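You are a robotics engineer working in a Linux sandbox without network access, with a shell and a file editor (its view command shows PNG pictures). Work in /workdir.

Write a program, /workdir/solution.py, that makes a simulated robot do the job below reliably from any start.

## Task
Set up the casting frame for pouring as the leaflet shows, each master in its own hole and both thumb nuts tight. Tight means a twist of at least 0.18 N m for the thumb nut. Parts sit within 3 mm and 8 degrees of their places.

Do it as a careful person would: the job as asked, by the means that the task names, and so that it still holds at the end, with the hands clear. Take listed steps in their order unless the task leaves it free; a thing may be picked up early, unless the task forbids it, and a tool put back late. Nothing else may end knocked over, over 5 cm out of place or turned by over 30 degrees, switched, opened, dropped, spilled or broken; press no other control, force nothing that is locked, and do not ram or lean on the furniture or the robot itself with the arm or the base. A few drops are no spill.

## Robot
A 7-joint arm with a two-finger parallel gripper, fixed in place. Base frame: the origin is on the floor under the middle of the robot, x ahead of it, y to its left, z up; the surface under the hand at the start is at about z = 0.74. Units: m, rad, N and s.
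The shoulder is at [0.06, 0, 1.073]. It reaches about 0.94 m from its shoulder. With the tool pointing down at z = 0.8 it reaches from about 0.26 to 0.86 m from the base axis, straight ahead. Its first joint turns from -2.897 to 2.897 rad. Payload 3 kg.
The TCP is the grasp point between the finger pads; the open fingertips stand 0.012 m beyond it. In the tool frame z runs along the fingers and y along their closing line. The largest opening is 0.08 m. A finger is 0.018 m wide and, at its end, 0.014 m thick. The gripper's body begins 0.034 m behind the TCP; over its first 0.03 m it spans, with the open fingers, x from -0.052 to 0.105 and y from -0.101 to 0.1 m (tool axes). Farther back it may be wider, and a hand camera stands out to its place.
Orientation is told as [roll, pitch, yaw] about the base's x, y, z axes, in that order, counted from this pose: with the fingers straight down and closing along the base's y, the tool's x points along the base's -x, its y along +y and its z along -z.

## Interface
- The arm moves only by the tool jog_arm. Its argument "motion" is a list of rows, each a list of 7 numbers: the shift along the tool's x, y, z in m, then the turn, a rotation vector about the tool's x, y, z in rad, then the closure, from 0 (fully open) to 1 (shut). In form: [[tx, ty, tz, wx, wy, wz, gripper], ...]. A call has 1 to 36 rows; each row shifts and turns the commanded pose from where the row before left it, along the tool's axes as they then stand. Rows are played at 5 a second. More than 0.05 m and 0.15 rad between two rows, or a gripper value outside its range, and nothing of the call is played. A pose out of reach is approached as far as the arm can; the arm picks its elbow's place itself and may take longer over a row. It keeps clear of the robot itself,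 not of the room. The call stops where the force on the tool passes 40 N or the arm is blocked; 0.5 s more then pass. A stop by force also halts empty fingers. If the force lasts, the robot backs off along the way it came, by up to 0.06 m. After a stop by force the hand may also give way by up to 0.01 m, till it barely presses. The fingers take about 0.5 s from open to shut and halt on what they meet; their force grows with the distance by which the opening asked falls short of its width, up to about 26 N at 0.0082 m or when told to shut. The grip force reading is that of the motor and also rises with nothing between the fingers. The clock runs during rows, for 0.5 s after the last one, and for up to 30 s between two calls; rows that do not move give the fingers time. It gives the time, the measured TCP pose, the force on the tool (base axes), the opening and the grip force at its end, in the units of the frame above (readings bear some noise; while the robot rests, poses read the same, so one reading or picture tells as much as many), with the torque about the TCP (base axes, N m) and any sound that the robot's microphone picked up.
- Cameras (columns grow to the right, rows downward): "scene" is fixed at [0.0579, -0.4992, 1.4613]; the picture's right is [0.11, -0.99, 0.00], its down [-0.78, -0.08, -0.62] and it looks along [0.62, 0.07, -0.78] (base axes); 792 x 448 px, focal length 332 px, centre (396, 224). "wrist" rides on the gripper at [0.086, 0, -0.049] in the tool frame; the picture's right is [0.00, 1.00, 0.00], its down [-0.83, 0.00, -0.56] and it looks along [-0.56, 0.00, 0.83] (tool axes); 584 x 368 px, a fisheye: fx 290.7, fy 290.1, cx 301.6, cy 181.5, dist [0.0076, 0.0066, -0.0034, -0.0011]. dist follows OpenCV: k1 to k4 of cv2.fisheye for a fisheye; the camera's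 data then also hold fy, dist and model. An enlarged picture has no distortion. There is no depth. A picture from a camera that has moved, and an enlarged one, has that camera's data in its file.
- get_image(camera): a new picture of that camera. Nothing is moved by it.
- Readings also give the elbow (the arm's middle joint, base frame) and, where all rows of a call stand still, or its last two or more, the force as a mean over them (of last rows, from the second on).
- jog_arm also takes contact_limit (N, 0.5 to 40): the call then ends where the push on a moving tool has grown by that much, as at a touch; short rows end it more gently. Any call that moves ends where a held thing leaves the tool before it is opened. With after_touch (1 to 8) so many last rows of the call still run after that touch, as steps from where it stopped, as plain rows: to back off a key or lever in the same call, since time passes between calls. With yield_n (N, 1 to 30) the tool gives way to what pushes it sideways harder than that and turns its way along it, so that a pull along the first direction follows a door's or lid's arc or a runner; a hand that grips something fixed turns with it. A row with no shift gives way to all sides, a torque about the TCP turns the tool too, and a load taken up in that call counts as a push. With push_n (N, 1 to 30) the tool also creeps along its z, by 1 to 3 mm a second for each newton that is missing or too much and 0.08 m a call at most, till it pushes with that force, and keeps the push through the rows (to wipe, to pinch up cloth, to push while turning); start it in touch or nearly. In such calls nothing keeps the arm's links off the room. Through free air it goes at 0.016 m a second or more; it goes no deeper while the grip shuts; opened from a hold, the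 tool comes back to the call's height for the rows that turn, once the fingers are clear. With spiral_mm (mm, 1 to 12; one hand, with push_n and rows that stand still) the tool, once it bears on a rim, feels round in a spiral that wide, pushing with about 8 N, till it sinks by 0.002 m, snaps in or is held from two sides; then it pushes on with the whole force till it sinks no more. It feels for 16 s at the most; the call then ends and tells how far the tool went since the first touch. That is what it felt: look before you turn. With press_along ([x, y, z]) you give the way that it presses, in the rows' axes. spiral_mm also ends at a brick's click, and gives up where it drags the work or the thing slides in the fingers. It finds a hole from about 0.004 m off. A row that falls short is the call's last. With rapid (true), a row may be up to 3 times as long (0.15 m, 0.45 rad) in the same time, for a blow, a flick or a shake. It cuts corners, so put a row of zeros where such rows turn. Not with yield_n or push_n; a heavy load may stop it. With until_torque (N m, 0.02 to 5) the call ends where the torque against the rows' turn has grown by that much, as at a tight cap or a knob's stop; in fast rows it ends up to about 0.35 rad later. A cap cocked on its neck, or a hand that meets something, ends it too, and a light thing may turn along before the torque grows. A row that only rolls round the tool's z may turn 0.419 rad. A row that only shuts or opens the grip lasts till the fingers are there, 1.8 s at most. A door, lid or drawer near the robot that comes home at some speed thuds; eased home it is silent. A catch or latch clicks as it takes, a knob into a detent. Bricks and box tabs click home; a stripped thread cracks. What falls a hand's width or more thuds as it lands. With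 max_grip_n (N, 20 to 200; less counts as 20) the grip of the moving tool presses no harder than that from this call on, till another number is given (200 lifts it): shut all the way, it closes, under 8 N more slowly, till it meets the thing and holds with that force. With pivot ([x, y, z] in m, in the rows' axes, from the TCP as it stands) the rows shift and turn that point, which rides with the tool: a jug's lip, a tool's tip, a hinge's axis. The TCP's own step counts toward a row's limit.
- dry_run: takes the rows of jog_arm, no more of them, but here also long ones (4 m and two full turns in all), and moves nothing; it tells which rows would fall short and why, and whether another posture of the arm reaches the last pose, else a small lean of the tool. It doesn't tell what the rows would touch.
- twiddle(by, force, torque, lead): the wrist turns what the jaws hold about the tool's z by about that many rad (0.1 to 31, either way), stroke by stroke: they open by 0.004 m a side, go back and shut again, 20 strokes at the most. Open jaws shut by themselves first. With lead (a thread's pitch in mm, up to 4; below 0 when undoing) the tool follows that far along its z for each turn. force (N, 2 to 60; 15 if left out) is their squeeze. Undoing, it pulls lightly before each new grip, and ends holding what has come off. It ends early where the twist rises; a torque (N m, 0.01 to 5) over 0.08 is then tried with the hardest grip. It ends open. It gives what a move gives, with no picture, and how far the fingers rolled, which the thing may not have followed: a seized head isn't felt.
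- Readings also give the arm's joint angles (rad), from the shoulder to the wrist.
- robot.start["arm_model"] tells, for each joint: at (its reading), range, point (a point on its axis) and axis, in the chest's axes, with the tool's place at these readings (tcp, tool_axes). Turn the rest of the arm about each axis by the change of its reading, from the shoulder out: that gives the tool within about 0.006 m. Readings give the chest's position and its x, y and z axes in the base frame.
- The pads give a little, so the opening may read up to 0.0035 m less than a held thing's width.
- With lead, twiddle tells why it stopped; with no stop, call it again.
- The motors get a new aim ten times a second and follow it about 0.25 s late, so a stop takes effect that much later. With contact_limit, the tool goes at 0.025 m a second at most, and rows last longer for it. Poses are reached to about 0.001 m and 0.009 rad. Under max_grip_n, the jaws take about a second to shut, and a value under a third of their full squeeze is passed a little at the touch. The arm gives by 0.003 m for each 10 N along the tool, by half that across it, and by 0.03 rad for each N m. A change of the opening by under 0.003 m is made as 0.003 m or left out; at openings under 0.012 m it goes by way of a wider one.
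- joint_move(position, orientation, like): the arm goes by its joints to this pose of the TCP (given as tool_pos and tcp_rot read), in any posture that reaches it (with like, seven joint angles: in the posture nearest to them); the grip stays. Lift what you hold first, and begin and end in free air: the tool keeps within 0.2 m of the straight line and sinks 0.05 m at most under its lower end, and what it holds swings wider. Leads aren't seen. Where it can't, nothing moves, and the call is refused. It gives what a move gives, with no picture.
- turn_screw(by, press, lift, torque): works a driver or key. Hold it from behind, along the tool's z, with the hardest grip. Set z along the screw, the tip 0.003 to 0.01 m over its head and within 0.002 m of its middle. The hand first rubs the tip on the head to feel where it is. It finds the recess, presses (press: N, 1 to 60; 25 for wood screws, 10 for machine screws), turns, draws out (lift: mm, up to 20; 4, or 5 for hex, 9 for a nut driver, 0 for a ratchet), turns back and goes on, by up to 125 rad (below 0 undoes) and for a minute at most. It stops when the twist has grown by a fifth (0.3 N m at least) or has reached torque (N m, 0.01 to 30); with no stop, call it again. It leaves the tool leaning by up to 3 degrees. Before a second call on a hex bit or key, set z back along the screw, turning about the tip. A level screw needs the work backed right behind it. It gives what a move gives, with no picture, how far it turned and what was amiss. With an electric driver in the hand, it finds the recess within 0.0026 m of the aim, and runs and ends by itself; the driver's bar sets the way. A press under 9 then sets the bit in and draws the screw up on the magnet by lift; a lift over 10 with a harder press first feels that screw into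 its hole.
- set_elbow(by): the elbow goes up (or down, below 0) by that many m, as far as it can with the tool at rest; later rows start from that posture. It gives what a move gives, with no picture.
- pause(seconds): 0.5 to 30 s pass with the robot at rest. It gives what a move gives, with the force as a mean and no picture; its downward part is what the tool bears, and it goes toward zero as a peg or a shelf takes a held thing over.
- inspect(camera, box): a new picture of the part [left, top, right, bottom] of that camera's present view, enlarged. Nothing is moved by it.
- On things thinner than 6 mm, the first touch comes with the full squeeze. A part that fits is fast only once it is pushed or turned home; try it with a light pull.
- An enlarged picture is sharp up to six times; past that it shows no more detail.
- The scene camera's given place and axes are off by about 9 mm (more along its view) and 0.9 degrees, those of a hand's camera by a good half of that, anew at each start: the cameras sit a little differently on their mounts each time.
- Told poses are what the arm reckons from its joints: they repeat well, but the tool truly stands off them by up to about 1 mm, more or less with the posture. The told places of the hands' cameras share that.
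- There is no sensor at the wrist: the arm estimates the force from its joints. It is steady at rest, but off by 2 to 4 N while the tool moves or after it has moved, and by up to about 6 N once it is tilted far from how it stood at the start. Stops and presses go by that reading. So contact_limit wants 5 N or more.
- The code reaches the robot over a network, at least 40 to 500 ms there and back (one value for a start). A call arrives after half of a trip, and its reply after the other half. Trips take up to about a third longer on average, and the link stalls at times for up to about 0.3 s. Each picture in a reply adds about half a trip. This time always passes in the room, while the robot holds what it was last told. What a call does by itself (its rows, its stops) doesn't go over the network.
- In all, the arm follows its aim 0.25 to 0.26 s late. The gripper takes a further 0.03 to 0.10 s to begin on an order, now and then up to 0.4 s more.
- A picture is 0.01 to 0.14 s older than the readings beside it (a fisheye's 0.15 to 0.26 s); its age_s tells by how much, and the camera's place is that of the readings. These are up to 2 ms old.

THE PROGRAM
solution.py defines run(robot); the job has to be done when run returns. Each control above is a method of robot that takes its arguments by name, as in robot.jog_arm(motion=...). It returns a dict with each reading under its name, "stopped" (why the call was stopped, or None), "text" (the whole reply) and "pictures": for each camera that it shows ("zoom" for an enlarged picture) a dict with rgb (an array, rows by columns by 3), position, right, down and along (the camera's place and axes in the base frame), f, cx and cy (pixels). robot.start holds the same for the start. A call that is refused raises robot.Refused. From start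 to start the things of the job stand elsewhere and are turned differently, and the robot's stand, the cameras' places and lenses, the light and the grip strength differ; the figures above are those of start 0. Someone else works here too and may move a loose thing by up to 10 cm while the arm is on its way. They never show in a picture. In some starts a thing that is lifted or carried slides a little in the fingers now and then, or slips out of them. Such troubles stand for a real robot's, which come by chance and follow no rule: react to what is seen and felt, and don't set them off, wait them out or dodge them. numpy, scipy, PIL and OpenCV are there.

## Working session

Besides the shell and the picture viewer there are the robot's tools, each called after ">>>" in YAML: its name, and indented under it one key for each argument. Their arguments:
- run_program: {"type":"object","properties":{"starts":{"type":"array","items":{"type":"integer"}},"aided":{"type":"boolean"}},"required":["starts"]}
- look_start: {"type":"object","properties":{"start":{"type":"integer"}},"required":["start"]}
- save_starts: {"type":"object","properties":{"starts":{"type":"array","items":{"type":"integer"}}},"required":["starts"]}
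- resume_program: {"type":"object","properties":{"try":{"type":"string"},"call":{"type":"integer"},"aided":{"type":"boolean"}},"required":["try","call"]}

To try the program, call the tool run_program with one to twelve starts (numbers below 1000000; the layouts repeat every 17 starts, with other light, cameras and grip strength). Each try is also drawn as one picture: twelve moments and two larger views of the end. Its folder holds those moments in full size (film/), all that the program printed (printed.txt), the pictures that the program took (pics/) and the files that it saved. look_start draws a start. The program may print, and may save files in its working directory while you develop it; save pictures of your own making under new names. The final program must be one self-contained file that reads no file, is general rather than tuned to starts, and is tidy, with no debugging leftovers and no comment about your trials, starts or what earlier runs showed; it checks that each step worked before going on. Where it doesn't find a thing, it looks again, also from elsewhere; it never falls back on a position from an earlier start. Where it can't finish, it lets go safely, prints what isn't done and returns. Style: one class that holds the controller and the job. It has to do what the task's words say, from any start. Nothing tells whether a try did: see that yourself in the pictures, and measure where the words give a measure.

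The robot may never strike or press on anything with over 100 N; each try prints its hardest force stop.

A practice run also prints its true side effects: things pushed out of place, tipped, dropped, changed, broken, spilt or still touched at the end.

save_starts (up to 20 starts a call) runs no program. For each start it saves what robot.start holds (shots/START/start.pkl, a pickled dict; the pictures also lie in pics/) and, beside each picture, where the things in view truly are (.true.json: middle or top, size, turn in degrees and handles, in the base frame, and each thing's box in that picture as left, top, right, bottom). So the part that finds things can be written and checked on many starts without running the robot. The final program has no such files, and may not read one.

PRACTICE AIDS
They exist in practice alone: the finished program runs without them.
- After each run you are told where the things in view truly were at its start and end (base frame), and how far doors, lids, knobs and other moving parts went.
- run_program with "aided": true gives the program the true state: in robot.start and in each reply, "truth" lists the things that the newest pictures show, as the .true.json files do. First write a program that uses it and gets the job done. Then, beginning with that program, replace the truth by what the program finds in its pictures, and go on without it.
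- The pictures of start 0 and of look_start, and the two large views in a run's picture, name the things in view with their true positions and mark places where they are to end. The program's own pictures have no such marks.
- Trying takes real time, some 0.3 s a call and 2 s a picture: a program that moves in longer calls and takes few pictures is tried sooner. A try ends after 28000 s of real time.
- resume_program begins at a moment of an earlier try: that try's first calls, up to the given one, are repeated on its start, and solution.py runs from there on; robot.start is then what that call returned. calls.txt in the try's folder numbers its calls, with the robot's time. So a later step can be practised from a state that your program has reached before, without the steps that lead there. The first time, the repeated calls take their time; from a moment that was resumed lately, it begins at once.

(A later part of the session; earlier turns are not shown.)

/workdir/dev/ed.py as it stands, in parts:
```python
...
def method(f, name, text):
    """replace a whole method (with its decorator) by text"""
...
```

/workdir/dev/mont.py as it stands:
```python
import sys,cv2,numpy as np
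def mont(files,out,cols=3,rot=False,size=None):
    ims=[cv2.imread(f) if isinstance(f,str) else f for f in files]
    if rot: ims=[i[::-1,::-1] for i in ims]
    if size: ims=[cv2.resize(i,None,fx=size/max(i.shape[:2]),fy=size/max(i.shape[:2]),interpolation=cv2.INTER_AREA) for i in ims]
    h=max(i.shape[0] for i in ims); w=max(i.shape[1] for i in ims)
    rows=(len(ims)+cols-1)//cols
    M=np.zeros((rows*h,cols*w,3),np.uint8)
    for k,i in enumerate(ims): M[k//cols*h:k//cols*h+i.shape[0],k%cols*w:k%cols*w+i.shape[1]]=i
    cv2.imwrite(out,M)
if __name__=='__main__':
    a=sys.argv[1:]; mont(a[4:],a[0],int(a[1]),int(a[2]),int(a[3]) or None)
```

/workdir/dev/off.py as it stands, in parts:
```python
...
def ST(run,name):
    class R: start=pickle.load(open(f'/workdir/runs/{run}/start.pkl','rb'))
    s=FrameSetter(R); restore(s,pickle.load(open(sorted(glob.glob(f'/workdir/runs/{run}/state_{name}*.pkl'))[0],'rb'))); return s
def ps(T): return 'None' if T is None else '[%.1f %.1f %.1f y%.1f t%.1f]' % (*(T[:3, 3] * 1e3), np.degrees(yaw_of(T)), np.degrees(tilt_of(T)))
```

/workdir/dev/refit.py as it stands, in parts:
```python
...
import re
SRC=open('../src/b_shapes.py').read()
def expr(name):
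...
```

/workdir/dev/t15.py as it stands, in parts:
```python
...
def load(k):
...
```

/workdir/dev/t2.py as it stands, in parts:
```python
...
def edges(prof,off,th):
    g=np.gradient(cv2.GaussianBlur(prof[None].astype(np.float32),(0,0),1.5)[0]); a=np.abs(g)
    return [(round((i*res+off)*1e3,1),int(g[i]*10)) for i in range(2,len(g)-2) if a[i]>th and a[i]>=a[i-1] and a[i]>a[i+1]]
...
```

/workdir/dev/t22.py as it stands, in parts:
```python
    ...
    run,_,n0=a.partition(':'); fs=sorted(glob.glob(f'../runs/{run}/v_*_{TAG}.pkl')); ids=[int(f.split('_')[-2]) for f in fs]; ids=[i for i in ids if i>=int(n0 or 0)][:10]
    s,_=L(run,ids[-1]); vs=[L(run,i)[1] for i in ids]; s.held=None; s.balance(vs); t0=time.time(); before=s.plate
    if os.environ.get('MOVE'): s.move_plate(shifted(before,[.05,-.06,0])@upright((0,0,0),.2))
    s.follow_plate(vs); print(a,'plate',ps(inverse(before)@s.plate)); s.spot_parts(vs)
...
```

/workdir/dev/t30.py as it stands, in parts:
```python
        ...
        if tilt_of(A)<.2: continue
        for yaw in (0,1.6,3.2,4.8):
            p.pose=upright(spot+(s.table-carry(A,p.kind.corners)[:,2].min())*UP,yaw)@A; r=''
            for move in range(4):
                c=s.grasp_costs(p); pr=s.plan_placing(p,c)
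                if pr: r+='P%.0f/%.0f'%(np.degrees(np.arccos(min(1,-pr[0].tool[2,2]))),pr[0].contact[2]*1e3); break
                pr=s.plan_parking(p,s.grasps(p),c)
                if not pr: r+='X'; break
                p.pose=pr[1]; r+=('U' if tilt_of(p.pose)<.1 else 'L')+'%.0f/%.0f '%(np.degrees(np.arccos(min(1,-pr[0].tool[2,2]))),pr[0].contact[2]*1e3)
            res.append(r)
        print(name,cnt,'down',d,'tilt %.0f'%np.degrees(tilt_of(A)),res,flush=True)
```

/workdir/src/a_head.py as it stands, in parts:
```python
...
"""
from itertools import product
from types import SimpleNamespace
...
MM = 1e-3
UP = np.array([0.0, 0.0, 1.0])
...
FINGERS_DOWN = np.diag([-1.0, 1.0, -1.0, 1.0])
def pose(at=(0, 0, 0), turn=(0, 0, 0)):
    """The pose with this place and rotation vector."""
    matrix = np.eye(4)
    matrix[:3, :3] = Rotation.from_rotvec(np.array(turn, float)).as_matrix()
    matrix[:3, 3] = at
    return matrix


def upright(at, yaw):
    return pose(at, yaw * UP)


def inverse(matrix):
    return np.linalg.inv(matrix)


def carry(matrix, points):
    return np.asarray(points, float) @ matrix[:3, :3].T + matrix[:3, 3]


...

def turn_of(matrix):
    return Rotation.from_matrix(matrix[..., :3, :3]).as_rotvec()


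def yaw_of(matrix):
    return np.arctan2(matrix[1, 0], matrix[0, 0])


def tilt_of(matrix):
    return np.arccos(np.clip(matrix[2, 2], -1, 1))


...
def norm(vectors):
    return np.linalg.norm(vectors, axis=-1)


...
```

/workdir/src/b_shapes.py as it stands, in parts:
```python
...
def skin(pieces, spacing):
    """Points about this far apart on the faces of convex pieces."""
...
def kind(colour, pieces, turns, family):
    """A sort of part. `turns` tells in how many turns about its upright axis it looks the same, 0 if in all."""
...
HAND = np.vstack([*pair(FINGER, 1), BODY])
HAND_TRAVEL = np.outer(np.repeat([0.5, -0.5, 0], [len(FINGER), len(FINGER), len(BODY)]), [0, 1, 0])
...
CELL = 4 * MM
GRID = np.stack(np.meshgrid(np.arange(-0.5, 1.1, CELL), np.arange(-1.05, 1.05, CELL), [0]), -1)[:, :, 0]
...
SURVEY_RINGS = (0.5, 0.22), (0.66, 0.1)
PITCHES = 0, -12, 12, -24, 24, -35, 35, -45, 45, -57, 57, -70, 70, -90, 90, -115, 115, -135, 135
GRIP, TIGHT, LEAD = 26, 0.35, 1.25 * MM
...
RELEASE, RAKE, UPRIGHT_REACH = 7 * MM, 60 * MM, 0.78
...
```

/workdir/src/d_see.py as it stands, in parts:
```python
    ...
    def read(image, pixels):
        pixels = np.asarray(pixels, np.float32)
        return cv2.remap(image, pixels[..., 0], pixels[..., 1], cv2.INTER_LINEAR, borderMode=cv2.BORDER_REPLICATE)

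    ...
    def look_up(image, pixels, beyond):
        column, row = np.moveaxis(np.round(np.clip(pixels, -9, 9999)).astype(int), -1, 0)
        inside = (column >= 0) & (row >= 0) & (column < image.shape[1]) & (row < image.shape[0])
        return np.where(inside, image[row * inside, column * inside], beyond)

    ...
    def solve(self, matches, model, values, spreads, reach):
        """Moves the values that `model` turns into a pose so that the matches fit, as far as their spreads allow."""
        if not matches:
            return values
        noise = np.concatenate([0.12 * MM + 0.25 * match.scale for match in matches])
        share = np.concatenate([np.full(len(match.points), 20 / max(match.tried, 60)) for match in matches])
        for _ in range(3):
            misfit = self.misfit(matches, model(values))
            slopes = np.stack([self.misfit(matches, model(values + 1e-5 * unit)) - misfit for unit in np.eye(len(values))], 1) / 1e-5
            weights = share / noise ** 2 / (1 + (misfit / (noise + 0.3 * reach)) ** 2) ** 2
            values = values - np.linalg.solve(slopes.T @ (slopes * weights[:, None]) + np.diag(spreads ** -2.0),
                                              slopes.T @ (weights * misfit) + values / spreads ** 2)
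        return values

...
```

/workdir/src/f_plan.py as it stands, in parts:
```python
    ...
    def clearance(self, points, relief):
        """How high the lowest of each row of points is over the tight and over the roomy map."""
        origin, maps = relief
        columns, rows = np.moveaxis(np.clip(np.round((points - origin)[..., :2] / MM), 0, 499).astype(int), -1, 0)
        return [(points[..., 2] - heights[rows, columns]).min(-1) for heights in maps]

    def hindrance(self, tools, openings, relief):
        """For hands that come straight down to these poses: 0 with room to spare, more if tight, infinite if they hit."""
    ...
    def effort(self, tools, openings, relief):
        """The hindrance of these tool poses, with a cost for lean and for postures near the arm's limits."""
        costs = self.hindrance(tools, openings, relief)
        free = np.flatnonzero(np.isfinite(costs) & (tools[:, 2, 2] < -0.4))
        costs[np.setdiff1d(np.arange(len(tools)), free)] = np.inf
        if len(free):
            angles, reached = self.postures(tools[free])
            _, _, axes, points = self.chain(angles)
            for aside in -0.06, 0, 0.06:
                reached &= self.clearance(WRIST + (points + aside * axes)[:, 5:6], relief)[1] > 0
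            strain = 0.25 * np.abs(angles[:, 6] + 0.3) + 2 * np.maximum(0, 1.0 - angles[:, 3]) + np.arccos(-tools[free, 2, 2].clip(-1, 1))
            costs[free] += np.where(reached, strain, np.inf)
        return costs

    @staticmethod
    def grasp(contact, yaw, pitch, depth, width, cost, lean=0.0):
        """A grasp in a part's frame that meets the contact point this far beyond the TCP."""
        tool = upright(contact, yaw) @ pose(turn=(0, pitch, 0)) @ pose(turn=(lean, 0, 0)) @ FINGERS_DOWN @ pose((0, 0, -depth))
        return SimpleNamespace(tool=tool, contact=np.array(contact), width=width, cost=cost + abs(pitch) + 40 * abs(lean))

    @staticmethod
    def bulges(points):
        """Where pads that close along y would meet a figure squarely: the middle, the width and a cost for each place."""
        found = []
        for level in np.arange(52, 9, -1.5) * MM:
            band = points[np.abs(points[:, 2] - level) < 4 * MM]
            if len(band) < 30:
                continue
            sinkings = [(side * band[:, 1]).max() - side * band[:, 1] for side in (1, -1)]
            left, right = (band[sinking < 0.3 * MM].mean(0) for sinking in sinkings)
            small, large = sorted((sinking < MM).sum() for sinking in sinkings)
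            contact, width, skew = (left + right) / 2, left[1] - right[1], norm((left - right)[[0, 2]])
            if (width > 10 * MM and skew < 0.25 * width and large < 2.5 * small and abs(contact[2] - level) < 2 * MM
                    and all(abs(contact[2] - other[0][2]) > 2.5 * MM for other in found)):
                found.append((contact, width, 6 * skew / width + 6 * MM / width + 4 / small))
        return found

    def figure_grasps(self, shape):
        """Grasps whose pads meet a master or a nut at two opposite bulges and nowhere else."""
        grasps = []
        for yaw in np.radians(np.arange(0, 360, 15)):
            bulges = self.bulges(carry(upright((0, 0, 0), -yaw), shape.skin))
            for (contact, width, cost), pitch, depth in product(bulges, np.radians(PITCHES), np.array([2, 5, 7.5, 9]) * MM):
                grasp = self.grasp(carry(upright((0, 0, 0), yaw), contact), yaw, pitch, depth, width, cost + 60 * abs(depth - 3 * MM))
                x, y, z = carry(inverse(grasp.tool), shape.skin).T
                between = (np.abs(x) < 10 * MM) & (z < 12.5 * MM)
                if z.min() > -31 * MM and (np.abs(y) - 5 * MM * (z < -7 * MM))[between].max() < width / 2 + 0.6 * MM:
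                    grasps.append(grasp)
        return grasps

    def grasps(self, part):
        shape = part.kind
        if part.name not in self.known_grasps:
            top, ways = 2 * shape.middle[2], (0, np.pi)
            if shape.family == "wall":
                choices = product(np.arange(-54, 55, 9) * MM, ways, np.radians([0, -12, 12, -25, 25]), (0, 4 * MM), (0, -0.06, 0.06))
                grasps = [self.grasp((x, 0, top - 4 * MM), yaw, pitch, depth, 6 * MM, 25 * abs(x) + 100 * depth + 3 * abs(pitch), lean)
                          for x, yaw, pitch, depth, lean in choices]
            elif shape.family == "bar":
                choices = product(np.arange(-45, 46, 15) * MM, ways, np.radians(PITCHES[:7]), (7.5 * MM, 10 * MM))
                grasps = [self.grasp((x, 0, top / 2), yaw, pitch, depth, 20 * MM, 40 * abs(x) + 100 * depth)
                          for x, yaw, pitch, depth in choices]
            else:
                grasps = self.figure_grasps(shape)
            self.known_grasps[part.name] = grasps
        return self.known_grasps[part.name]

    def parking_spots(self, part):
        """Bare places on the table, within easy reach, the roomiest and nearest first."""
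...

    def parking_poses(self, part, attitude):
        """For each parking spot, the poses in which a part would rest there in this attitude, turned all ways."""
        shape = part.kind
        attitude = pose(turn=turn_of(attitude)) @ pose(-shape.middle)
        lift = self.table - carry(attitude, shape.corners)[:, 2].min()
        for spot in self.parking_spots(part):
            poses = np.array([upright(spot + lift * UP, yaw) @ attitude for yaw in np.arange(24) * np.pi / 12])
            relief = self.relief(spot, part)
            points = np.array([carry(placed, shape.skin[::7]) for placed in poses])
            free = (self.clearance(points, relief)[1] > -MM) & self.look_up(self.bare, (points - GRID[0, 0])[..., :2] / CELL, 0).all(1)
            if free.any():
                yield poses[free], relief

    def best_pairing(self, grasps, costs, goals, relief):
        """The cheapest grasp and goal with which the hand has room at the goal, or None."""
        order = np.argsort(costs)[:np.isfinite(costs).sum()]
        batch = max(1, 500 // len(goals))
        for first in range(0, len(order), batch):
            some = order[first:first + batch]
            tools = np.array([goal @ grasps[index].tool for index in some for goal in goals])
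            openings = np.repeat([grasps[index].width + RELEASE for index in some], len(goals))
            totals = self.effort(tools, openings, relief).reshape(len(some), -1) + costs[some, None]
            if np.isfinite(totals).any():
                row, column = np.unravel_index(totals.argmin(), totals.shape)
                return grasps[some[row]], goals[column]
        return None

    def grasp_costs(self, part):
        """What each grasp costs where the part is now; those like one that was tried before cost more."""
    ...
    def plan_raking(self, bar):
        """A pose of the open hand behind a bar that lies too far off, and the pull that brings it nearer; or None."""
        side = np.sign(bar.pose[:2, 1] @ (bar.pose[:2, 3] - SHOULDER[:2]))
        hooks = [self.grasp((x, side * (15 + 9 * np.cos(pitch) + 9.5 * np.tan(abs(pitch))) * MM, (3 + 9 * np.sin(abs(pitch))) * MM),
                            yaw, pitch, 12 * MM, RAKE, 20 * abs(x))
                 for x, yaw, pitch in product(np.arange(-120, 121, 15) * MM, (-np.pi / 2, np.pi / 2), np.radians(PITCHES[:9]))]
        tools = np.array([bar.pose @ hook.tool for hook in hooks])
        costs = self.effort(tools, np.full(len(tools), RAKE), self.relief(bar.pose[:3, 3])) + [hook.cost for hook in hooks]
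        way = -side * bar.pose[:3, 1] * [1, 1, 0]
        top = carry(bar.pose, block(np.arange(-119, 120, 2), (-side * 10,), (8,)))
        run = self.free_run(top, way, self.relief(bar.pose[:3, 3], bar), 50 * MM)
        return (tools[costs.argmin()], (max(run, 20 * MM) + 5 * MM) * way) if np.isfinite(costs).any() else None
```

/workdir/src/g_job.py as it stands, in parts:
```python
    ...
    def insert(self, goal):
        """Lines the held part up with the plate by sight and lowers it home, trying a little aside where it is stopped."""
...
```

```bash
cd /workdir && cp -r src bak/c6_1 && python3 - <<'E'
import sys; sys.path.insert(0,'/workdir/dev'); from ed import *
sub('a_head.py','''def turn_of(matrix):''','''def about(point, turn):
    """The move that turns things about a point."""
    return pose(point, turn) @ pose(-np.asarray(point))


def turn_of(matrix):''')
method('f_plan.py','grasp','''
    @staticmethod
    def grasp(contact, yaw, pitch, depth, width, cost, lean=0.0, aside=0.0):
        """A grasp in a part's frame that meets the contact point this far beyond and beside the TCP."""
        tool = upright(contact, yaw) @ pose(turn=(0, pitch, 0)) @ pose(turn=(lean, 0, 0)) @ FINGERS_DOWN @ pose((aside, 0, -depth))
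        return SimpleNamespace(tool=tool, contact=np.array(contact), width=width, cost=cost + abs(pitch) + 100 * abs(aside))
''')
method('f_plan.py','figure_grasps','''
    @staticmethod
    def fits_between(shape, grasp):
        """Whether nothing of a small part meets the fingers before the grasp's contact points do, or meets the palm."""
        x, y, z = carry(inverse(grasp.tool), shape.skin).T
        between = (np.abs(x) < 10 * MM) & (z < 12.5 * MM)
        return z.min() > -31 * MM and (np.abs(y) - 5 * MM * (z < -7 * MM))[between].max() < grasp.width / 2 + 0.6 * MM

    def figure_grasps(self, shape):
        """Grasps whose pads meet a master or a nut at two opposite bulges and nowhere else."""
        grasps = []
        slants = [(np.radians(pitch), aside * MM) for pitch in PITCHES for aside in ((0, -5, 5) if abs(pitch) > 50 else (0,))]
        for yaw in np.radians(np.arange(0, 360, 15)):
            bulges = self.bulges(carry(upright((0, 0, 0), -yaw), shape.skin))
            grasps += [self.grasp(carry(upright((0, 0, 0), yaw), contact), yaw, pitch, depth, width, cost + 60 * abs(depth - 3 * MM), 0, aside)
                       for (contact, width, cost), (pitch, aside), depth in product(bulges, slants, np.array([2, 5, 7.5, 9]) * MM)]
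        return [grasp for grasp in grasps if self.fits_between(shape, grasp)]
''')
sub('f_plan.py','''np.radians([0, -12, 12, -25, 25]), (0, 4 * MM), (0, -0.06, 0.06))
                grasps = [self.grasp((x, 0, top - 4 * MM), yaw, pitch, depth, 6 * MM, 25 * abs(x) + 100 * depth + 3 * abs(pitch), lean)
                          for x, yaw, pitch, depth, lean in choices]
''','''np.radians([0, -12, 12, -25, 25, -45, 45]), (0, 4 * MM), (0, -0.06, 0.06))
                grasps = [self.grasp((x, 0, top - 4 * MM), yaw, pitch, depth, 6 * MM,
                                     25 * abs(x) + 100 * depth + 3 * abs(pitch) + 40 * abs(lean), lean)
                          for x, yaw, pitch, depth, lean in choices]
                grasps += [self.grasp((x * MM, 0, top / 2), yaw, 0, 10.4 * MM, top, abs(x) / 30, lean)
                           for x, yaw, lean in product((0, -15, 15, -30, 30), ways, (-np.pi / 2, np.pi / 2))]
''')
sub('f_plan.py','(tools[:, 2, 2] < -0.4))','(tools[:, 2, 2] < 0.1))')
method('f_plan.py','parking_poses','''
    def parking_poses(self, part, attitude):
        """For each parking spot, the poses in which a part would rest there in this attitude, turned all useful ways."""
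        shape = part.kind
        attitude = pose(turn=turn_of(attitude)) @ pose(-shape.middle)
        lift = self.table - carry(attitude, shape.corners)[:, 2].min()
        for spot in self.parking_spots(part):
            poses = np.array([upright(spot + lift * UP, yaw) @ attitude for yaw in np.arange(24) * np.pi / 12])
            relief = self.relief(spot, part)
            points = np.array([carry(placed, shape.skin[::7]) for placed in poses])
            free = (self.clearance(points, relief)[1] > -MM) & self.look_up(self.bare, (points - GRID[0, 0])[..., :2] / CELL, 0).all(1)
            if free.any() and tilt_of(attitude) > 0.5:
                counts = self.righting_grasps(part, poses, relief) * free
                free &= counts >= 0.8 * counts.max()
            if free.any():
                yield poses[free], relief

    def righting_grasps(self, part, poses, relief):
        """For each pose of a part on its side, how many grasps from towards its top the arm could make."""
        grasps = [grasp for grasp in self.grasps(part) if grasp.tool[2, 2] < -0.3 and carry(poses[0] @ grasp.tool, HAND[::9])[:, 2].min() > self.table]
        grasps = grasps[::len(grasps) // 60 + 1]
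        if not grasps:
            return np.zeros(len(poses))
        tools = np.array([placed @ grasp.tool for placed in poses for grasp in grasps])
        costs = self.effort(tools, np.tile([grasp.width + RELEASE for grasp in grasps], len(poses)), relief)
        return np.isfinite(costs).reshape(len(poses), -1).sum(1)
''')
method('f_plan.py','plan_parking','''
    def rests(self, part):
        """The attitudes in which a part may be set down, best first, each with the swivel between the pads that it takes."""
        axis = part.pose[:3, 2]
        yield np.eye(4), 0
        if part.kind.family == "master":
            yield from ((np.eye(4), swivel) for swivel in np.radians([12, 24, 35]))
        if part.kind.family == "wall" and abs(part.pose[2, 1]) > 0.7:
            yield pose(turn=(0, np.pi / 2, 0)), 0
        if part.kind.small and tilt_of(part.pose) > 1.85:
            hinge = np.cross(axis + 1e-3 * part.pose[:3, 0], UP)
            yield pose(turn=hinge / norm(hinge) * (tilt_of(part.pose) - np.pi / 2)) @ part.pose, 0
        yield part.pose, 0

    def swivelled(self, grasp, angle):
        """What becomes of a grasp when the part's top swivels towards the hand by this angle."""
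        turn = -np.sign(grasp.tool[2, 0]) * angle * grasp.tool[:3, 1]
        return SimpleNamespace(tool=about(grasp.contact, turn) @ grasp.tool, width=grasp.width, first=grasp)

    def plan_parking(self, part, grasps, costs):
        """A grasp and the pose at a roomy spot in which the part is to meet the table; or None."""
        grasps, costs = [grasp for grasp, cost in zip(grasps, costs) if np.isfinite(cost)], costs[np.isfinite(costs)]
        for attitude, swivel in self.rests(part):
            ends = [self.swivelled(grasp, swivel) for grasp in grasps]
            allowed = [carry(pose(turn=turn_of(attitude)), -end.tool[:3, 2])[2] > -0.1
                       and (swivel == 0 or self.fits_between(part.kind, end)) for end in ends]
            for poses, relief in islice(self.parking_poses(part, attitude), 4 * any(allowed)):
                pairing = self.best_pairing(ends, np.where(allowed, costs, np.inf), poses, relief)
                if pairing:
                    end, goal = pairing
                    return end.first, goal @ end.tool @ inverse(end.first.tool)
        return None
''')
sub('a_head.py','from itertools import product','from itertools import islice, product')
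E
cd dev && python3 - <<'E'
t=open('t30.py').read()
t=t.replace("p.pose=pr[1]; r+=('U' if tilt_of(p.pose)<.1 else 'L')+","p.pose=pr[1]; tl=tilt_of(p.pose)\n                if tl<.7: p.pose=upright((*p.pose[:2,3],s.table),yaw_of(p.pose))\n                r+=('U%.0f:'%np.degrees(tl) if tl<.7 else 'L')+")
t=t.replace("for yaw in (0,1.6,3.2,4.8):","t0=time.time()\n        for yaw in (0,2.1,4.2):").replace("res,flush=True)","res,'%.0fs'%(time.time()-t0),flush=True)").replace("range(4):","range(3):")
open('t30.py','w').write(t)
E
(timeout 570 python3 t30.py penguin cone "thumb nut" pawn rabbit > t30a.txt 2>&1 &) ; timeout 570 python3 t30.py cat owl > t30b.txt 2>&1; sleep 5; cat t30a.txt t30b.txt
```

```text
penguin 17 down [-0.73 -0.68  0.11] tilt 96 ['U24:70/21 P24/25', 'U24:57/19 P0/18', 'U24:70/21 P24/25'] 6s
penguin 14 down [0.61 0.78 0.14] tilt 98 ['U12:45/21 P0/18', 'U24:70/21 P0/18', 'U24:70/21 P0/18'] 4s
penguin 14 down [ 0.73 -0.68  0.11] tilt 96 ['U12:70/20 P0/18', 'U12:70/20 P0/18', 'U12:70/20 P0/18'] 4s
penguin 13 down [-0.61  0.78  0.14] tilt 98 ['U24:70/20 P0/18', 'U24:57/20 P0/18', 'U24:57/20 P24/25'] 5s
penguin 2 down [ 0.   -1.   -0.01] tilt 89 ['U0:57/25 P24/25', 'P35/25', 'U0:57/25 P24/25'] 2s
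cone 42 down [0.65 0.76 0.  ] tilt 90 ['U12:57/16 P0/16', 'U24:70/13 P0/16', 'U24:70/13 P0/16'] 12s
cone 16 down [0.78 0.48 0.4 ] tilt 114 ['U35:90/16 P0/16', 'U35:70/13 P0/13', 'U35:90/16 P0/16'] 13s
cone 2 down [ 0.05  0.71 -0.7 ] tilt 46 ['P0/13', 'P24/16', 'P12/16'] 3s
thumb nut 31 down [0.65 0.76 0.  ] tilt 90 ['U0:35/12 P0/12', 'L90/12 U0:35/12 P0/12', 'L90/12 U0:35/12 P0/12'] 7s
thumb nut 8 down [-0.  0.  1.] tilt 180 ['X', 'X', 'X'] 1s
pawn 60 down [0.21 0.97 0.16] tilt 99 ['U0:70/43 P0/43', 'U0:70/43 P0/43', 'U0:70/43 P0/43'] 9s
cat 20 down [-0.99 -0.11  0.09] tilt 95 ['U12:70/19 P0/28', 'U12:70/19 P0/28', 'U12:70/19 P0/28'] 8s
cat 19 down [ 0.07 -1.    0.02] tilt 91 ['U12:70/27 P0/27', 'U12:90/43 P0/28', 'U12:57/17 P0/27'] 6s
cat 7 down [0.93 0.28 0.23] tilt 103 ['U24:57/19 P0/28', 'U12:70/19 P0/26', 'U12:70/19 P0/26'] 7s
cat 6 down [0.14 0.99 0.1 ] tilt 96 ['U0:70/47 P0/28', 'U0:70/47 P0/28', 'U0:70/47 P0/28'] 5s
cat 5 down [ 0.94 -0.29  0.18] tilt 101 ['U12:70/26 P0/26', 'U12:70/26 P0/26', 'U12:70/26 P0/26'] 5s
cat 2 down [0.53 0.77 0.36] tilt 111 ['U24:57/18 P0/28', 'U35:90/18 P0/28', 'U35:70/18 P0/28'] 9s
cat 1 down [-0.36 -0.93  0.03] tilt 92 ['U0:57/20 P0/27', 'U12:70/20 P0/27', 'U0:57/20 P0/27'] 6s
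owl 24 down [ 0.66 -0.75  0.08] tilt 94 ['U12:70/33 P0/34', 'U12:70/33 P0/34', 'U12:70/33 P0/34'] 8s
owl 17 down [-0.66 -0.75  0.08] tilt 94 ['U0:57/33 P0/34', 'U24:90/33 P0/34', 'U0:57/33 P0/34'] 6s
owl 13 down [ 0.05  1.   -0.02] tilt 89 ['U0:70/37 P0/32', 'U0:70/37 P0/32', 'U0:70/37 P0/32'] 5s
owl 4 down [-0.23  0.97 -0.02] tilt 89 ['U0:57/31 P0/34', 'U0:70/34 P0/34', 'U0:70/34 P0/34'] 4s
owl 2 down [ 0.   -1.    0.01] tilt 91 ['U0:70/34 P0/34', 'U0:45/37 P0/32', 'U0:70/37 P0/34'] 5s
```

```bash
cd /workdir && cat dev/t30a.txt | tail -7; python3 - <<'E'
import sys; sys.path.insert(0,'/workdir/dev'); from ed import *
sub('b_shapes.py','-115, 115, -135, 135','-115, 115, -135, 135, -150, 150')
sub('f_plan.py','(tilt_of(part.pose) - np.pi / 2)) @ part.pose, 0','(tilt_of(part.pose) - 1.72)) @ part.pose, 0')
sub('f_plan.py','np.arange(52, 9, -1.5)','np.arange(52, 6, -1.5)')
E
cd dev; timeout 500 python3 t30.py "thumb nut" rabbit
```

```text
cone 42 down [0.65 0.76 0.  ] tilt 90 ['U12:57/16 P0/16', 'U24:70/13 P0/16', 'U24:70/13 P0/16'] 12s
cone 16 down [0.78 0.48 0.4 ] tilt 114 ['U35:90/16 P0/16', 'U35:70/13 P0/13', 'U35:90/16 P0/16'] 13s
cone 2 down [ 0.05  0.71 -0.7 ] tilt 46 ['P0/13', 'P24/16', 'P12/16'] 3s
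thumb nut 31 down [0.65 0.76 0.  ] tilt 90 ['U0:35/12 P0/12', 'L90/12 U0:35/12 P0/12', 'L90/12 U0:35/12 P0/12'] 7s
thumb nut 8 down [-0.  0.  1.] tilt 180 ['X', 'X', 'X'] 1s
pawn 60 down [0.21 0.97 0.16] tilt 99 ['U0:70/43 P0/43', 'U0:70/43 P0/43', 'U0:70/43 P0/43'] 9s
rabbit 22 down [-0.97  0.18  0.17] tilt 100 ['L90/10 L90/10 L90/10 ', 'L90/10 L90/10 L90/10 ', 'L90/10 L90/10 L90/10 '] 18s
thumb nut 31 down [0.65 0.76 0.  ] tilt 90 ['U0:35/12 P0/12', 'L90/8 U0:35/12 P0/12', 'L90/8 U0:35/12 P0/12'] 13s
thumb nut 8 down [-0.  0.  1.] tilt 180 ['L150/8 L150/8 L150/8 ', 'L150/8 L150/8 L150/8 ', 'L150/8 L150/8 L150/8 '] 21s
rabbit 22 down [-0.97  0.18  0.17] tilt 100 ['L90/10 L90/10 L90/10 ', 'L90/10 L90/10 L90/10 ', 'L90/10 L90/10 L90/10 '] 19s
rabbit 21 down [0.97 0.18 0.17] tilt 100 ['L90/10 L90/10 L90/10 ', 'L90/10 L115/10 L115/10 ', 'L90/10 L90/10 L90/10 '] 21s
rabbit 8 down [ 0.32 -0.95 -0.03] tilt 88 ['U0:57/24 P0/16', 'U0:35/24 P0/16', 'U12:57/11 P0/16'] 7s
rabbit 6 down [ 0.96 -0.23  0.16] tilt 99 ['L90/10 L90/10 L90/10 ', 'L90/10 L90/10 L90/10 ', 'L90/10 L90/10 L90/10 '] 17s
rabbit 3 down [-0.32 -0.95 -0.03] tilt 88 ['U0:57/24 P0/16', 'U0:35/24 P0/16', 'U0:57/24 P0/16'] 6s
```

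```bash
cd /workdir && python3 - <<'E'
import sys; sys.path.insert(0,'/workdir/dev'); from ed import *
sub('f_plan.py','''            if (width > 10 * MM and skew < 0.25 * width and large < 2.5 * small and abs(contact[2] - level) < 2 * MM
                    and all(abs(contact[2] - other[0][2]) > 2.5 * MM for other in found)):
                found.append((contact, width, 6 * skew / width + 6 * MM / width + 4 / small))
        return found''','''            if width > 10 * MM and skew < 0.3 * width and abs(contact[2] - level) < 2 * MM:
                doubtful = skew > 0.25 * width or large > 2.5 * small
                found.append((contact, width, 6 * skew / width + 6 * MM / width + 4 / small + 3 * doubtful))
        found.sort(key=lambda bulge: bulge[2] > 3)
        distinct = []
        for bulge in found:
            if all(abs(bulge[0][2] - other[0][2]) > 2.5 * MM for other in distinct):
                distinct.append(bulge)
        return distinct''')
E
cd dev; cat > t31.py <<'E'
from off import *
s=ST('016_start0','00*_advance'); p=s.parts[-1]; spot=s.parking_spots(p)[0]
p.pose=pose(spot+(s.table+.014)*UP,(np.pi,0,0))
c=s.grasp_costs(p); G=s.grasps(p); print(len(G),np.isfinite(c).sum(), {(round(np.degrees(np.arccos(-g.tool[2,2]))),round(g.contact[2]*1e3,1),np.sign(g.tool[2,0])) for g,k in zip(G,c) if np.isfinite(k)})
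A=list(s.rests(p))[1][0]; print(ps(A))
for poses,relief in s.parking_poses(p,A):
    print(len(poses)); 
    F=[g for g,k in zip(G,c) if np.isfinite(k)]
    tools=np.array([poses[0]@g.tool for g in F]); h=s.hindrance(tools,np.full(len(F),.037),relief); print(np.isfinite(h).sum())
    low=np.array([(carry(t,HAND+.037*HAND_TRAVEL)[:,2].min()-s.table) for t in tools]); print(np.sort(low)[-5:]*1e3)
    break
E
python3 t31.py & timeout 500 python3 t30.py rabbit; wait
```

```text
8640 4 {(150, np.float64(8.1), np.float64(-1.0)), (150, np.float64(8.1), np.float64(1.0))}
[-681.2 310.0 535.2 y0.0 t98.5]
14
0
[-98.73 -83.02 -51.8  -51.8 ]
rabbit 22 down [-0.97  0.18  0.17] tilt 100 ['L90/10 L90/10 L90/10 ', 'L90/10 L90/10 L90/10 ', 'L90/10 L90/10 L90/10 '] 22s
rabbit 21 down [0.97 0.18 0.17] tilt 100 ['L90/10 L90/10 L90/10 ', 'L90/10 L115/10 L115/10 ', 'L90/10 L90/10 L90/10 '] 21s
rabbit 8 down [ 0.32 -0.95 -0.03] tilt 88 ['U0:57/24 P0/16', 'U0:35/24 P0/16', 'U12:57/11 P0/16'] 7s
rabbit 6 down [ 0.96 -0.23  0.16] tilt 99 ['L90/10 L90/10 L90/10 ', 'L90/10 L90/10 L90/10 ', 'L90/10 L90/10 L90/10 '] 16s
rabbit 3 down [-0.32 -0.95 -0.03] tilt 88 ['U0:57/24 P0/16', 'U0:35/24 P0/16', 'U0:57/24 P0/16'] 6s
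```

```bash
cd /workdir/dev; cat > t32.py <<'E'
from off import *
s=ST('016_start0','00*_advance'); p=[q for q in s.parts if q.name=='rabbit'][0]; sh=p.kind
for yaw in (-30,-15,0,15,30):
    B=s.bulges(carry(upright((0,0,0),-np.radians(yaw)),sh.skin)); print(yaw,[(np.round(b[0]*1e3,1).tolist(),round(b[1]*1e3,1),round(b[2],1)) for b in B])
from collections import Counter
C=Counter((int(round(np.degrees(np.arctan2(-g.tool[0,1],g.tool[1,1]))))%180,round(g.contact[2]*1e3),round(np.degrees(np.arccos(-g.tool[2,2])))) for g in s.grasps(p))
print(sorted((k for k in C if k[0] in (0,15,30,150,165))))
E
python3 t32.py; grep -h "rabbit" -A2 ../runs/012_start8/log.txt | head; python3 - <<'E'
import json,glob
for n in (8,1,7):
    T=json.load(open(glob.glob(f'/workdir/shots/{n}/pics/*scene*.true.json')[0])); T=T if isinstance(T,list) else T['things']
    print([t for t in T if t.get('tilt',0)>20])
E
```

```text
-30 [([-0.1, 0.0, 12.7], np.float64(19.8), np.float64(0.5)), ([-0.1, 0.0, 9.7], np.float64(19.8), np.float64(0.5)), ([3.2, -4.0, 38.4], np.float64(11.8), np.float64(5.7)), ([-4.0, 1.7, 19.5], np.float64(24.5), np.float64(6.1))]
-15 [([-3.0, 2.9, 20.0], np.float64(24.9), np.float64(1.3)), ([-0.4, -0.0, 12.8], np.float64(19.8), np.float64(0.7)), ([-0.1, -0.0, 9.7], np.float64(19.8), np.float64(0.6)), ([0.3, -2.0, 33.7], np.float64(17.9), np.float64(5.4))]
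0 [([-0.1, 3.0, 19.2], np.float64(25.2), np.float64(1.6)), ([0.0, -0.0, 12.6], np.float64(19.7), np.float64(0.5)), ([0.0, -0.0, 9.7], np.float64(19.7), np.float64(0.4)), ([-0.5, -0.7, 32.5], np.float64(20.8), np.float64(5.9)), ([0.2, 1.5, 16.3], np.float64(22.7), np.float64(8.3))]
15 [([2.3, 2.7, 20.3], np.float64(24.7), np.float64(1.4)), ([-0.1, 0.0, 12.6], np.float64(19.8), np.float64(0.5)), ([-0.1, -0.0, 9.7], np.float64(19.8), np.float64(0.5)), ([0.1, -0.7, 32.5], np.float64(20.4), np.float64(5.7)), ([1.5, 2.3, 17.7], np.float64(24.7), np.float64(5.5))]
30 [([3.8, 1.9, 20.2], np.float64(23.9), np.float64(2.2)), ([0.0, -0.0, 12.6], np.float64(19.8), np.float64(0.5)), ([-0.2, -0.0, 9.7], np.float64(19.8), np.float64(0.4)), ([0.0, 1.3, 26.8], np.float64(20.3), np.float64(5.4))]
[{'name': 'rabbit master', 'centre': [0.598, 0.212, 0.749], 'size': [0.02, 0.027, 0.053], 'yaw': -4.0, 'tilt': 99, 'foot_top_z': [0.732, 0.765], 'box': [272, 128, 286, 144]}]
[{'name': 'mushroom master', 'centre': [0.672, -0.432, 0.759], 'size': [0.027, 0.026, 0.049], 'yaw': 54.0, 'tilt': 58, 'foot_top_z': [0.73, 0.787], 'box': [497, 320, 510, 333]}]
[{'name': 'mushroom master', 'centre': [0.668, -0.599, 0.752], 'size': [0.027, 0.026, 0.049], 'yaw': -73.0, 'tilt': 86, 'foot_top_z': [0.735, 0.769], 'box': [500, 354, 518, 379]}]/workdir/dev/t32.py:6: RuntimeWarning: invalid value encountered in arccos
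  C=Counter((int(round(np.degrees(np.arctan2(-g.tool[0,1],g.tool[1,1]))))%180,round(g.contact[2]*1e3),round(np.degrees(np.arccos(-g.tool[2,2])))) for g in s.grasps(p))
Traceback (most recent call last):
  File "/workdir/dev/t32.py", line 6, in <module>
    C=Counter((int(round(np.degrees(np.arctan2(-g.tool[0,1],g.tool[1,1]))))%180,round(g.contact[2]*1e3),round(np.degrees(np.arccos(-g.tool[2,2])))) for g in s.grasps(p))
  File "/workdir/dev/t32.py", line 6, in <genexpr>
    C=Counter((int(round(np.degrees(np.arctan2(-g.tool[0,1],g.tool[1,1]))))%180,round(g.contact[2]*1e3),round(np.degrees(np.arccos(-g.tool[2,2])))) for g in s.grasps(p))
                                                                                                        ~~~~~^^^^^^^^^^^^^^^^^^^^^^^^^^^^^^^^^^^^^
ValueError: cannot convert float NaN to integer
```

```bash
cd /workdir && python3 - <<'E'
import sys; sys.path.insert(0,'/workdir/dev'); from ed import *
method('f_plan.py','figure_grasps','''
    def figure_grasps(self, shape, yaws, pitches, asides, depths):
        """Grasps whose pads meet a master or a nut at two opposite bulges and nowhere else."""
        grasps = []
        for yaw in np.radians(yaws):
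            bulges = self.bulges(carry(upright((0, 0, 0), -yaw * bool(shape.turns)), shape.skin))
            grasps += [self.grasp(carry(upright((0, 0, 0), yaw), contact), yaw, np.radians(pitch), depth * MM, width,
                                  cost + 0.06 * abs(depth - 3), aside=aside * MM)
                       for (contact, width, cost), pitch, aside, depth in product(bulges, pitches, asides, depths)]
        return [grasp for grasp in grasps if self.fits_between(shape, grasp)]
''')
method('f_plan.py','grasps','''
    def wall_grasps(self, shape):
        """Grasps by the faces at the top, and, for a wall that lies flat, by the long edges."""
        top, ways = 2 * shape.middle[2], (0, np.pi)
        choices = product(np.arange(-54, 55, 9) * MM, ways, np.radians(PITCHES), (0, 4 * MM), (0, -0.06, 0.06))
        return ([self.grasp((x, 0, top - 4 * MM), yaw, pitch, depth, 6 * MM, 25 * abs(x) + 100 * depth + 3 * abs(pitch) + 40 * abs(lean), lean)
                 for x, yaw, pitch, depth, lean in choices]
                + [self.grasp((x * MM, 0, top / 2), yaw, 0, 10.4 * MM, top, abs(x) / 30, lean)
                   for x, yaw, lean in product((0, -15, 15, -30, 30), ways, (-np.pi / 2, np.pi / 2))])

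    def grasps(self, part):
        """The grasps for a part. For a small one that lies, they are those whose closing line is about level."""
        shape = part.kind
        level = round(np.degrees(np.arctan2(*part.pose[2, 1::-1]))) if shape.small and tilt_of(part.pose) > 0.5 else None
        if (part.name, level) not in self.known_grasps:
            if shape.family == "wall":
                grasps = self.wall_grasps(shape)
            elif shape.family == "bar":
                choices = product(np.arange(-45, 46, 15) * MM, (0, np.pi), np.radians(PITCHES[:7]), (7.5 * MM, 10 * MM))
                grasps = [self.grasp((x, 0, 6 * MM), yaw, pitch, depth, 20 * MM, 40 * abs(x) + 100 * depth) for x, yaw, pitch, depth in choices]
            elif level is None:
                grasps = self.figure_grasps(shape, range(0, 360, 15), PITCHES, (0,), (2, 5, 7.5, 9))
            else:
                grasps = [grasp for side in (1, -1) for grasp in self.figure_grasps(
                    shape, level + 90 - 90 * side + np.array([0, -7, 7]), side * np.arange(20, 161, 7), (0, -5.5, 5.5), (3, 7.5, 9.5))]
            self.known_grasps[part.name, level] = grasps
        return self.known_grasps[part.name, level]
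''')
sub('b_shapes.py','PITCHES = 0, -12, 12, -24, 24, -35, 35, -45, 45, -57, 57, -70, 70, -90, 90, -115, 115, -135, 135, -150, 150','PITCHES = 0, -12, 12, -24, 24, -35, 35, -45, 45')
sub('f_plan.py','np.radians(PITCHES[:9]))]','np.radians(PITCHES))]')
E
cd dev; (timeout 570 python3 t30.py "thumb nut" rabbit penguin cone pawn > t30a.txt 2>&1 &) ; timeout 570 python3 t30.py cat owl mushroom > t30b.txt 2>&1; sleep 20; cat t30a.txt t30b.txt
```

```text
thumb nut 31 down [0.65 0.76 0.  ] tilt 90 ['U0:34/12 P0/12', 'L90/8 U0:34/12 P0/12', 'U0:55/12 P0/12'] 10s
thumb nut 8 down [-0.  0.  1.] tilt 180 ['L160/8 L146/8 L97/8 ', 'L146/8 L97/8 L97/8 ', 'L132/8 L97/8 L97/8 '] 26s
rabbit 22 down [-0.97  0.18  0.17] tilt 100 ['U24:76/19 P0/16', 'U24:62/19 P0/16', 'U12:48/19 P0/16'] 11s
rabbit 21 down [0.97 0.18 0.17] tilt 100 ['U24:76/20 P0/16', 'U12:69/20 P0/16', 'U12:69/20 P0/16'] 9s
rabbit 8 down [ 0.32 -0.95 -0.03] tilt 88 ['U0:55/15 P0/16', 'P34/24', 'U0:41/24 P0/16'] 4s
rabbit 6 down [ 0.96 -0.23  0.16] tilt 99 ['U12:48/19 P0/16', 'U12:62/19 P0/16', 'U12:48/19 P0/16'] 5s
rabbit 3 down [-0.32 -0.95 -0.03] tilt 88 ['U0:55/16 P0/16', 'U0:34/12 P0/16', 'U0:55/16 P0/16'] 5s
penguin 17 down [-0.73 -0.68  0.11] tilt 96 ['U12:48/20 P0/18', 'U12:69/20 P24/25', 'U12:69/20 P24/25'] 10s
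penguin 14 down [0.61 0.78 0.14] tilt 98 ['U12:48/21 P0/18', 'U12:48/21 P0/18', 'U12:69/21 P0/18'] 7s
penguin 14 down [ 0.73 -0.68  0.11] tilt 96 ['U12:69/20 P0/18', 'U12:69/20 P0/18', 'U12:69/20 P0/18'] 8s
penguin 13 down [-0.61  0.78  0.14] tilt 98 ['U12:62/20 P0/18', 'U12:69/20 P0/18', 'U12:48/20 P24/25'] 6s
penguin 2 down [ 0.   -1.   -0.01] tilt 89 ['U0:62/25 P24/25', 'P34/25', 'U0:62/25 P24/25'] 3s
cone 42 down [0.65 0.76 0.  ] tilt 90 ['U0:34/13 P0/13', 'U12:69/16 P0/13', 'U12:62/13 P0/13'] 12s
cone 16 down [0.78 0.48 0.4 ] tilt 114 ['U35:83/13 P0/13', 'U35:69/13 P0/13', 'U35:83/10 P0/13'] 30s
cone 2 down [ 0.05  0.71 -0.7 ] tilt 46 ['P20/16', 'P20/16', 'P20/16'] 2s
pawn 60 down [0.21 0.97 0.16] tilt 99 ['U0:76/43 P0/51', 'U0:69/43 P0/51', 'U0:76/43 P0/51'] 6s
cat 20 down [-0.99 -0.11  0.09] tilt 95 ['U0:83/47 P0/28', 'U0:83/47 P0/28', 'U0:83/47 P0/28'] 5s
cat 19 down [ 0.07 -1.    0.02] tilt 91 ['U0:69/26 P0/27', 'U0:48/47 P0/26', 'U0:83/47 P0/28'] 4s
cat 7 down [0.93 0.28 0.23] tilt 103 ['U12:55/25 P0/28', 'U12:69/19 P0/26', 'U12:69/19 P0/26'] 13s
cat 6 down [0.14 0.99 0.1 ] tilt 96 ['U0:76/47 P0/26', 'U0:76/47 P0/26', 'U0:69/47 P0/28'] 5s
cat 5 down [ 0.94 -0.29  0.18] tilt 101 ['U0:69/26 P0/26', 'U0:69/26 P0/26', 'U0:69/26 P0/26'] 5s
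cat 2 down [0.53 0.77 0.36] tilt 111 ['U12:62/47 P0/28', 'U12:62/47 P0/28', 'U24:76/17 P0/28'] 16s
cat 1 down [-0.36 -0.93  0.03] tilt 92 ['U0:69/26 P0/28', 'U0:69/26 P0/28', 'U0:62/26 P0/28'] 5s
owl 24 down [ 0.66 -0.75  0.08] tilt 94 ['U0:69/33 P0/34', 'U0:69/33 P0/34', 'U0:62/33 P0/34'] 5s
owl 17 down [-0.66 -0.75  0.08] tilt 94 ['U0:48/48 P0/34', 'U12:62/48 P0/34', 'U0:62/48 P0/34'] 7s
owl 13 down [ 0.05  1.   -0.02] tilt 89 ['U0:62/33 P0/32', 'U0:62/33 P0/32', 'U0:69/33 P0/32'] 5s
owl 4 down [-0.23  0.97 -0.02] tilt 89 ['U0:62/31 P0/34', 'P34/48', 'U0:69/31 P0/34'] 4s
owl 2 down [ 0.   -1.    0.01] tilt 91 ['U0:69/34 P0/34', 'U0:41/34 P0/32', 'U0:62/34 P0/34'] 5s
mushroom 12 down [-0.16 -0.98 -0.09] tilt 85 ['U0:69/42 P0/41', 'P34/42', 'U0:69/42 P0/41'] 4s
mushroom 11 down [ 0.32 -0.94 -0.09] tilt 85 ['U0:69/42 P0/41', 'U0:62/42 P0/41', 'U0:62/42 P0/41'] 5s
mushroom 7 down [ 0.63  0.77 -0.09] tilt 85 ['U0:41/41 P0/41', 'U0:55/41 P0/41', 'U0:69/42 P0/41'] 4s
mushroom 6 down [-0.99  0.08 -0.09] tilt 85 ['U0:69/41 P0/41', 'U0:69/41 P0/41', 'P34/41'] 4s
mushroom 6 down [-0.75  0.66 -0.09] tilt 85 ['U0:69/42 P0/41', 'U0:69/42 P0/41', 'P34/42'] 4s
mushroom 5 down [ 0.07  0.99 -0.09] tilt 85 ['U0:62/41 P0/41', 'U0:62/41 P0/41', 'U0:62/41 P0/41'] 4s
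mushroom 5 down [ 0.94  0.33 -0.09] tilt 85 ['U0:41/41 P0/41', 'U0:62/41 P0/41', 'U0:62/41 P0/41'] 5s
mushroom 3 down [-0.45 -0.89 -0.09] tilt 85 ['U0:69/41 P0/41', 'U0:41/41 P0/42', 'U0:69/41 P0/41'] 4s
mushroom 2 down [-0.44  0.89 -0.09] tilt 85 ['U0:55/42 P0/41', 'U0:41/42 P0/41', 'U0:48/42 P0/41'] 4s
mushroom 1 down [-0.92  0.38 -0.09] tilt 85 ['U0:69/41 P0/41', 'U0:69/41 P0/41', 'P34/41'] 4s
mushroom 1 down [ 0.33 -0.09  0.94] tilt 160 ['L125/10 U0:69/41 P0/41', 'L125/13 U0:76/41 P0/41', 'L97/10 U0:69/41 P0/41'] 28s
mushroom 1 down [-0.92 -0.38 -0.09] tilt 85 ['P34/41', 'U0:69/41 P0/41', 'U0:69/41 P0/41'] 4s
```

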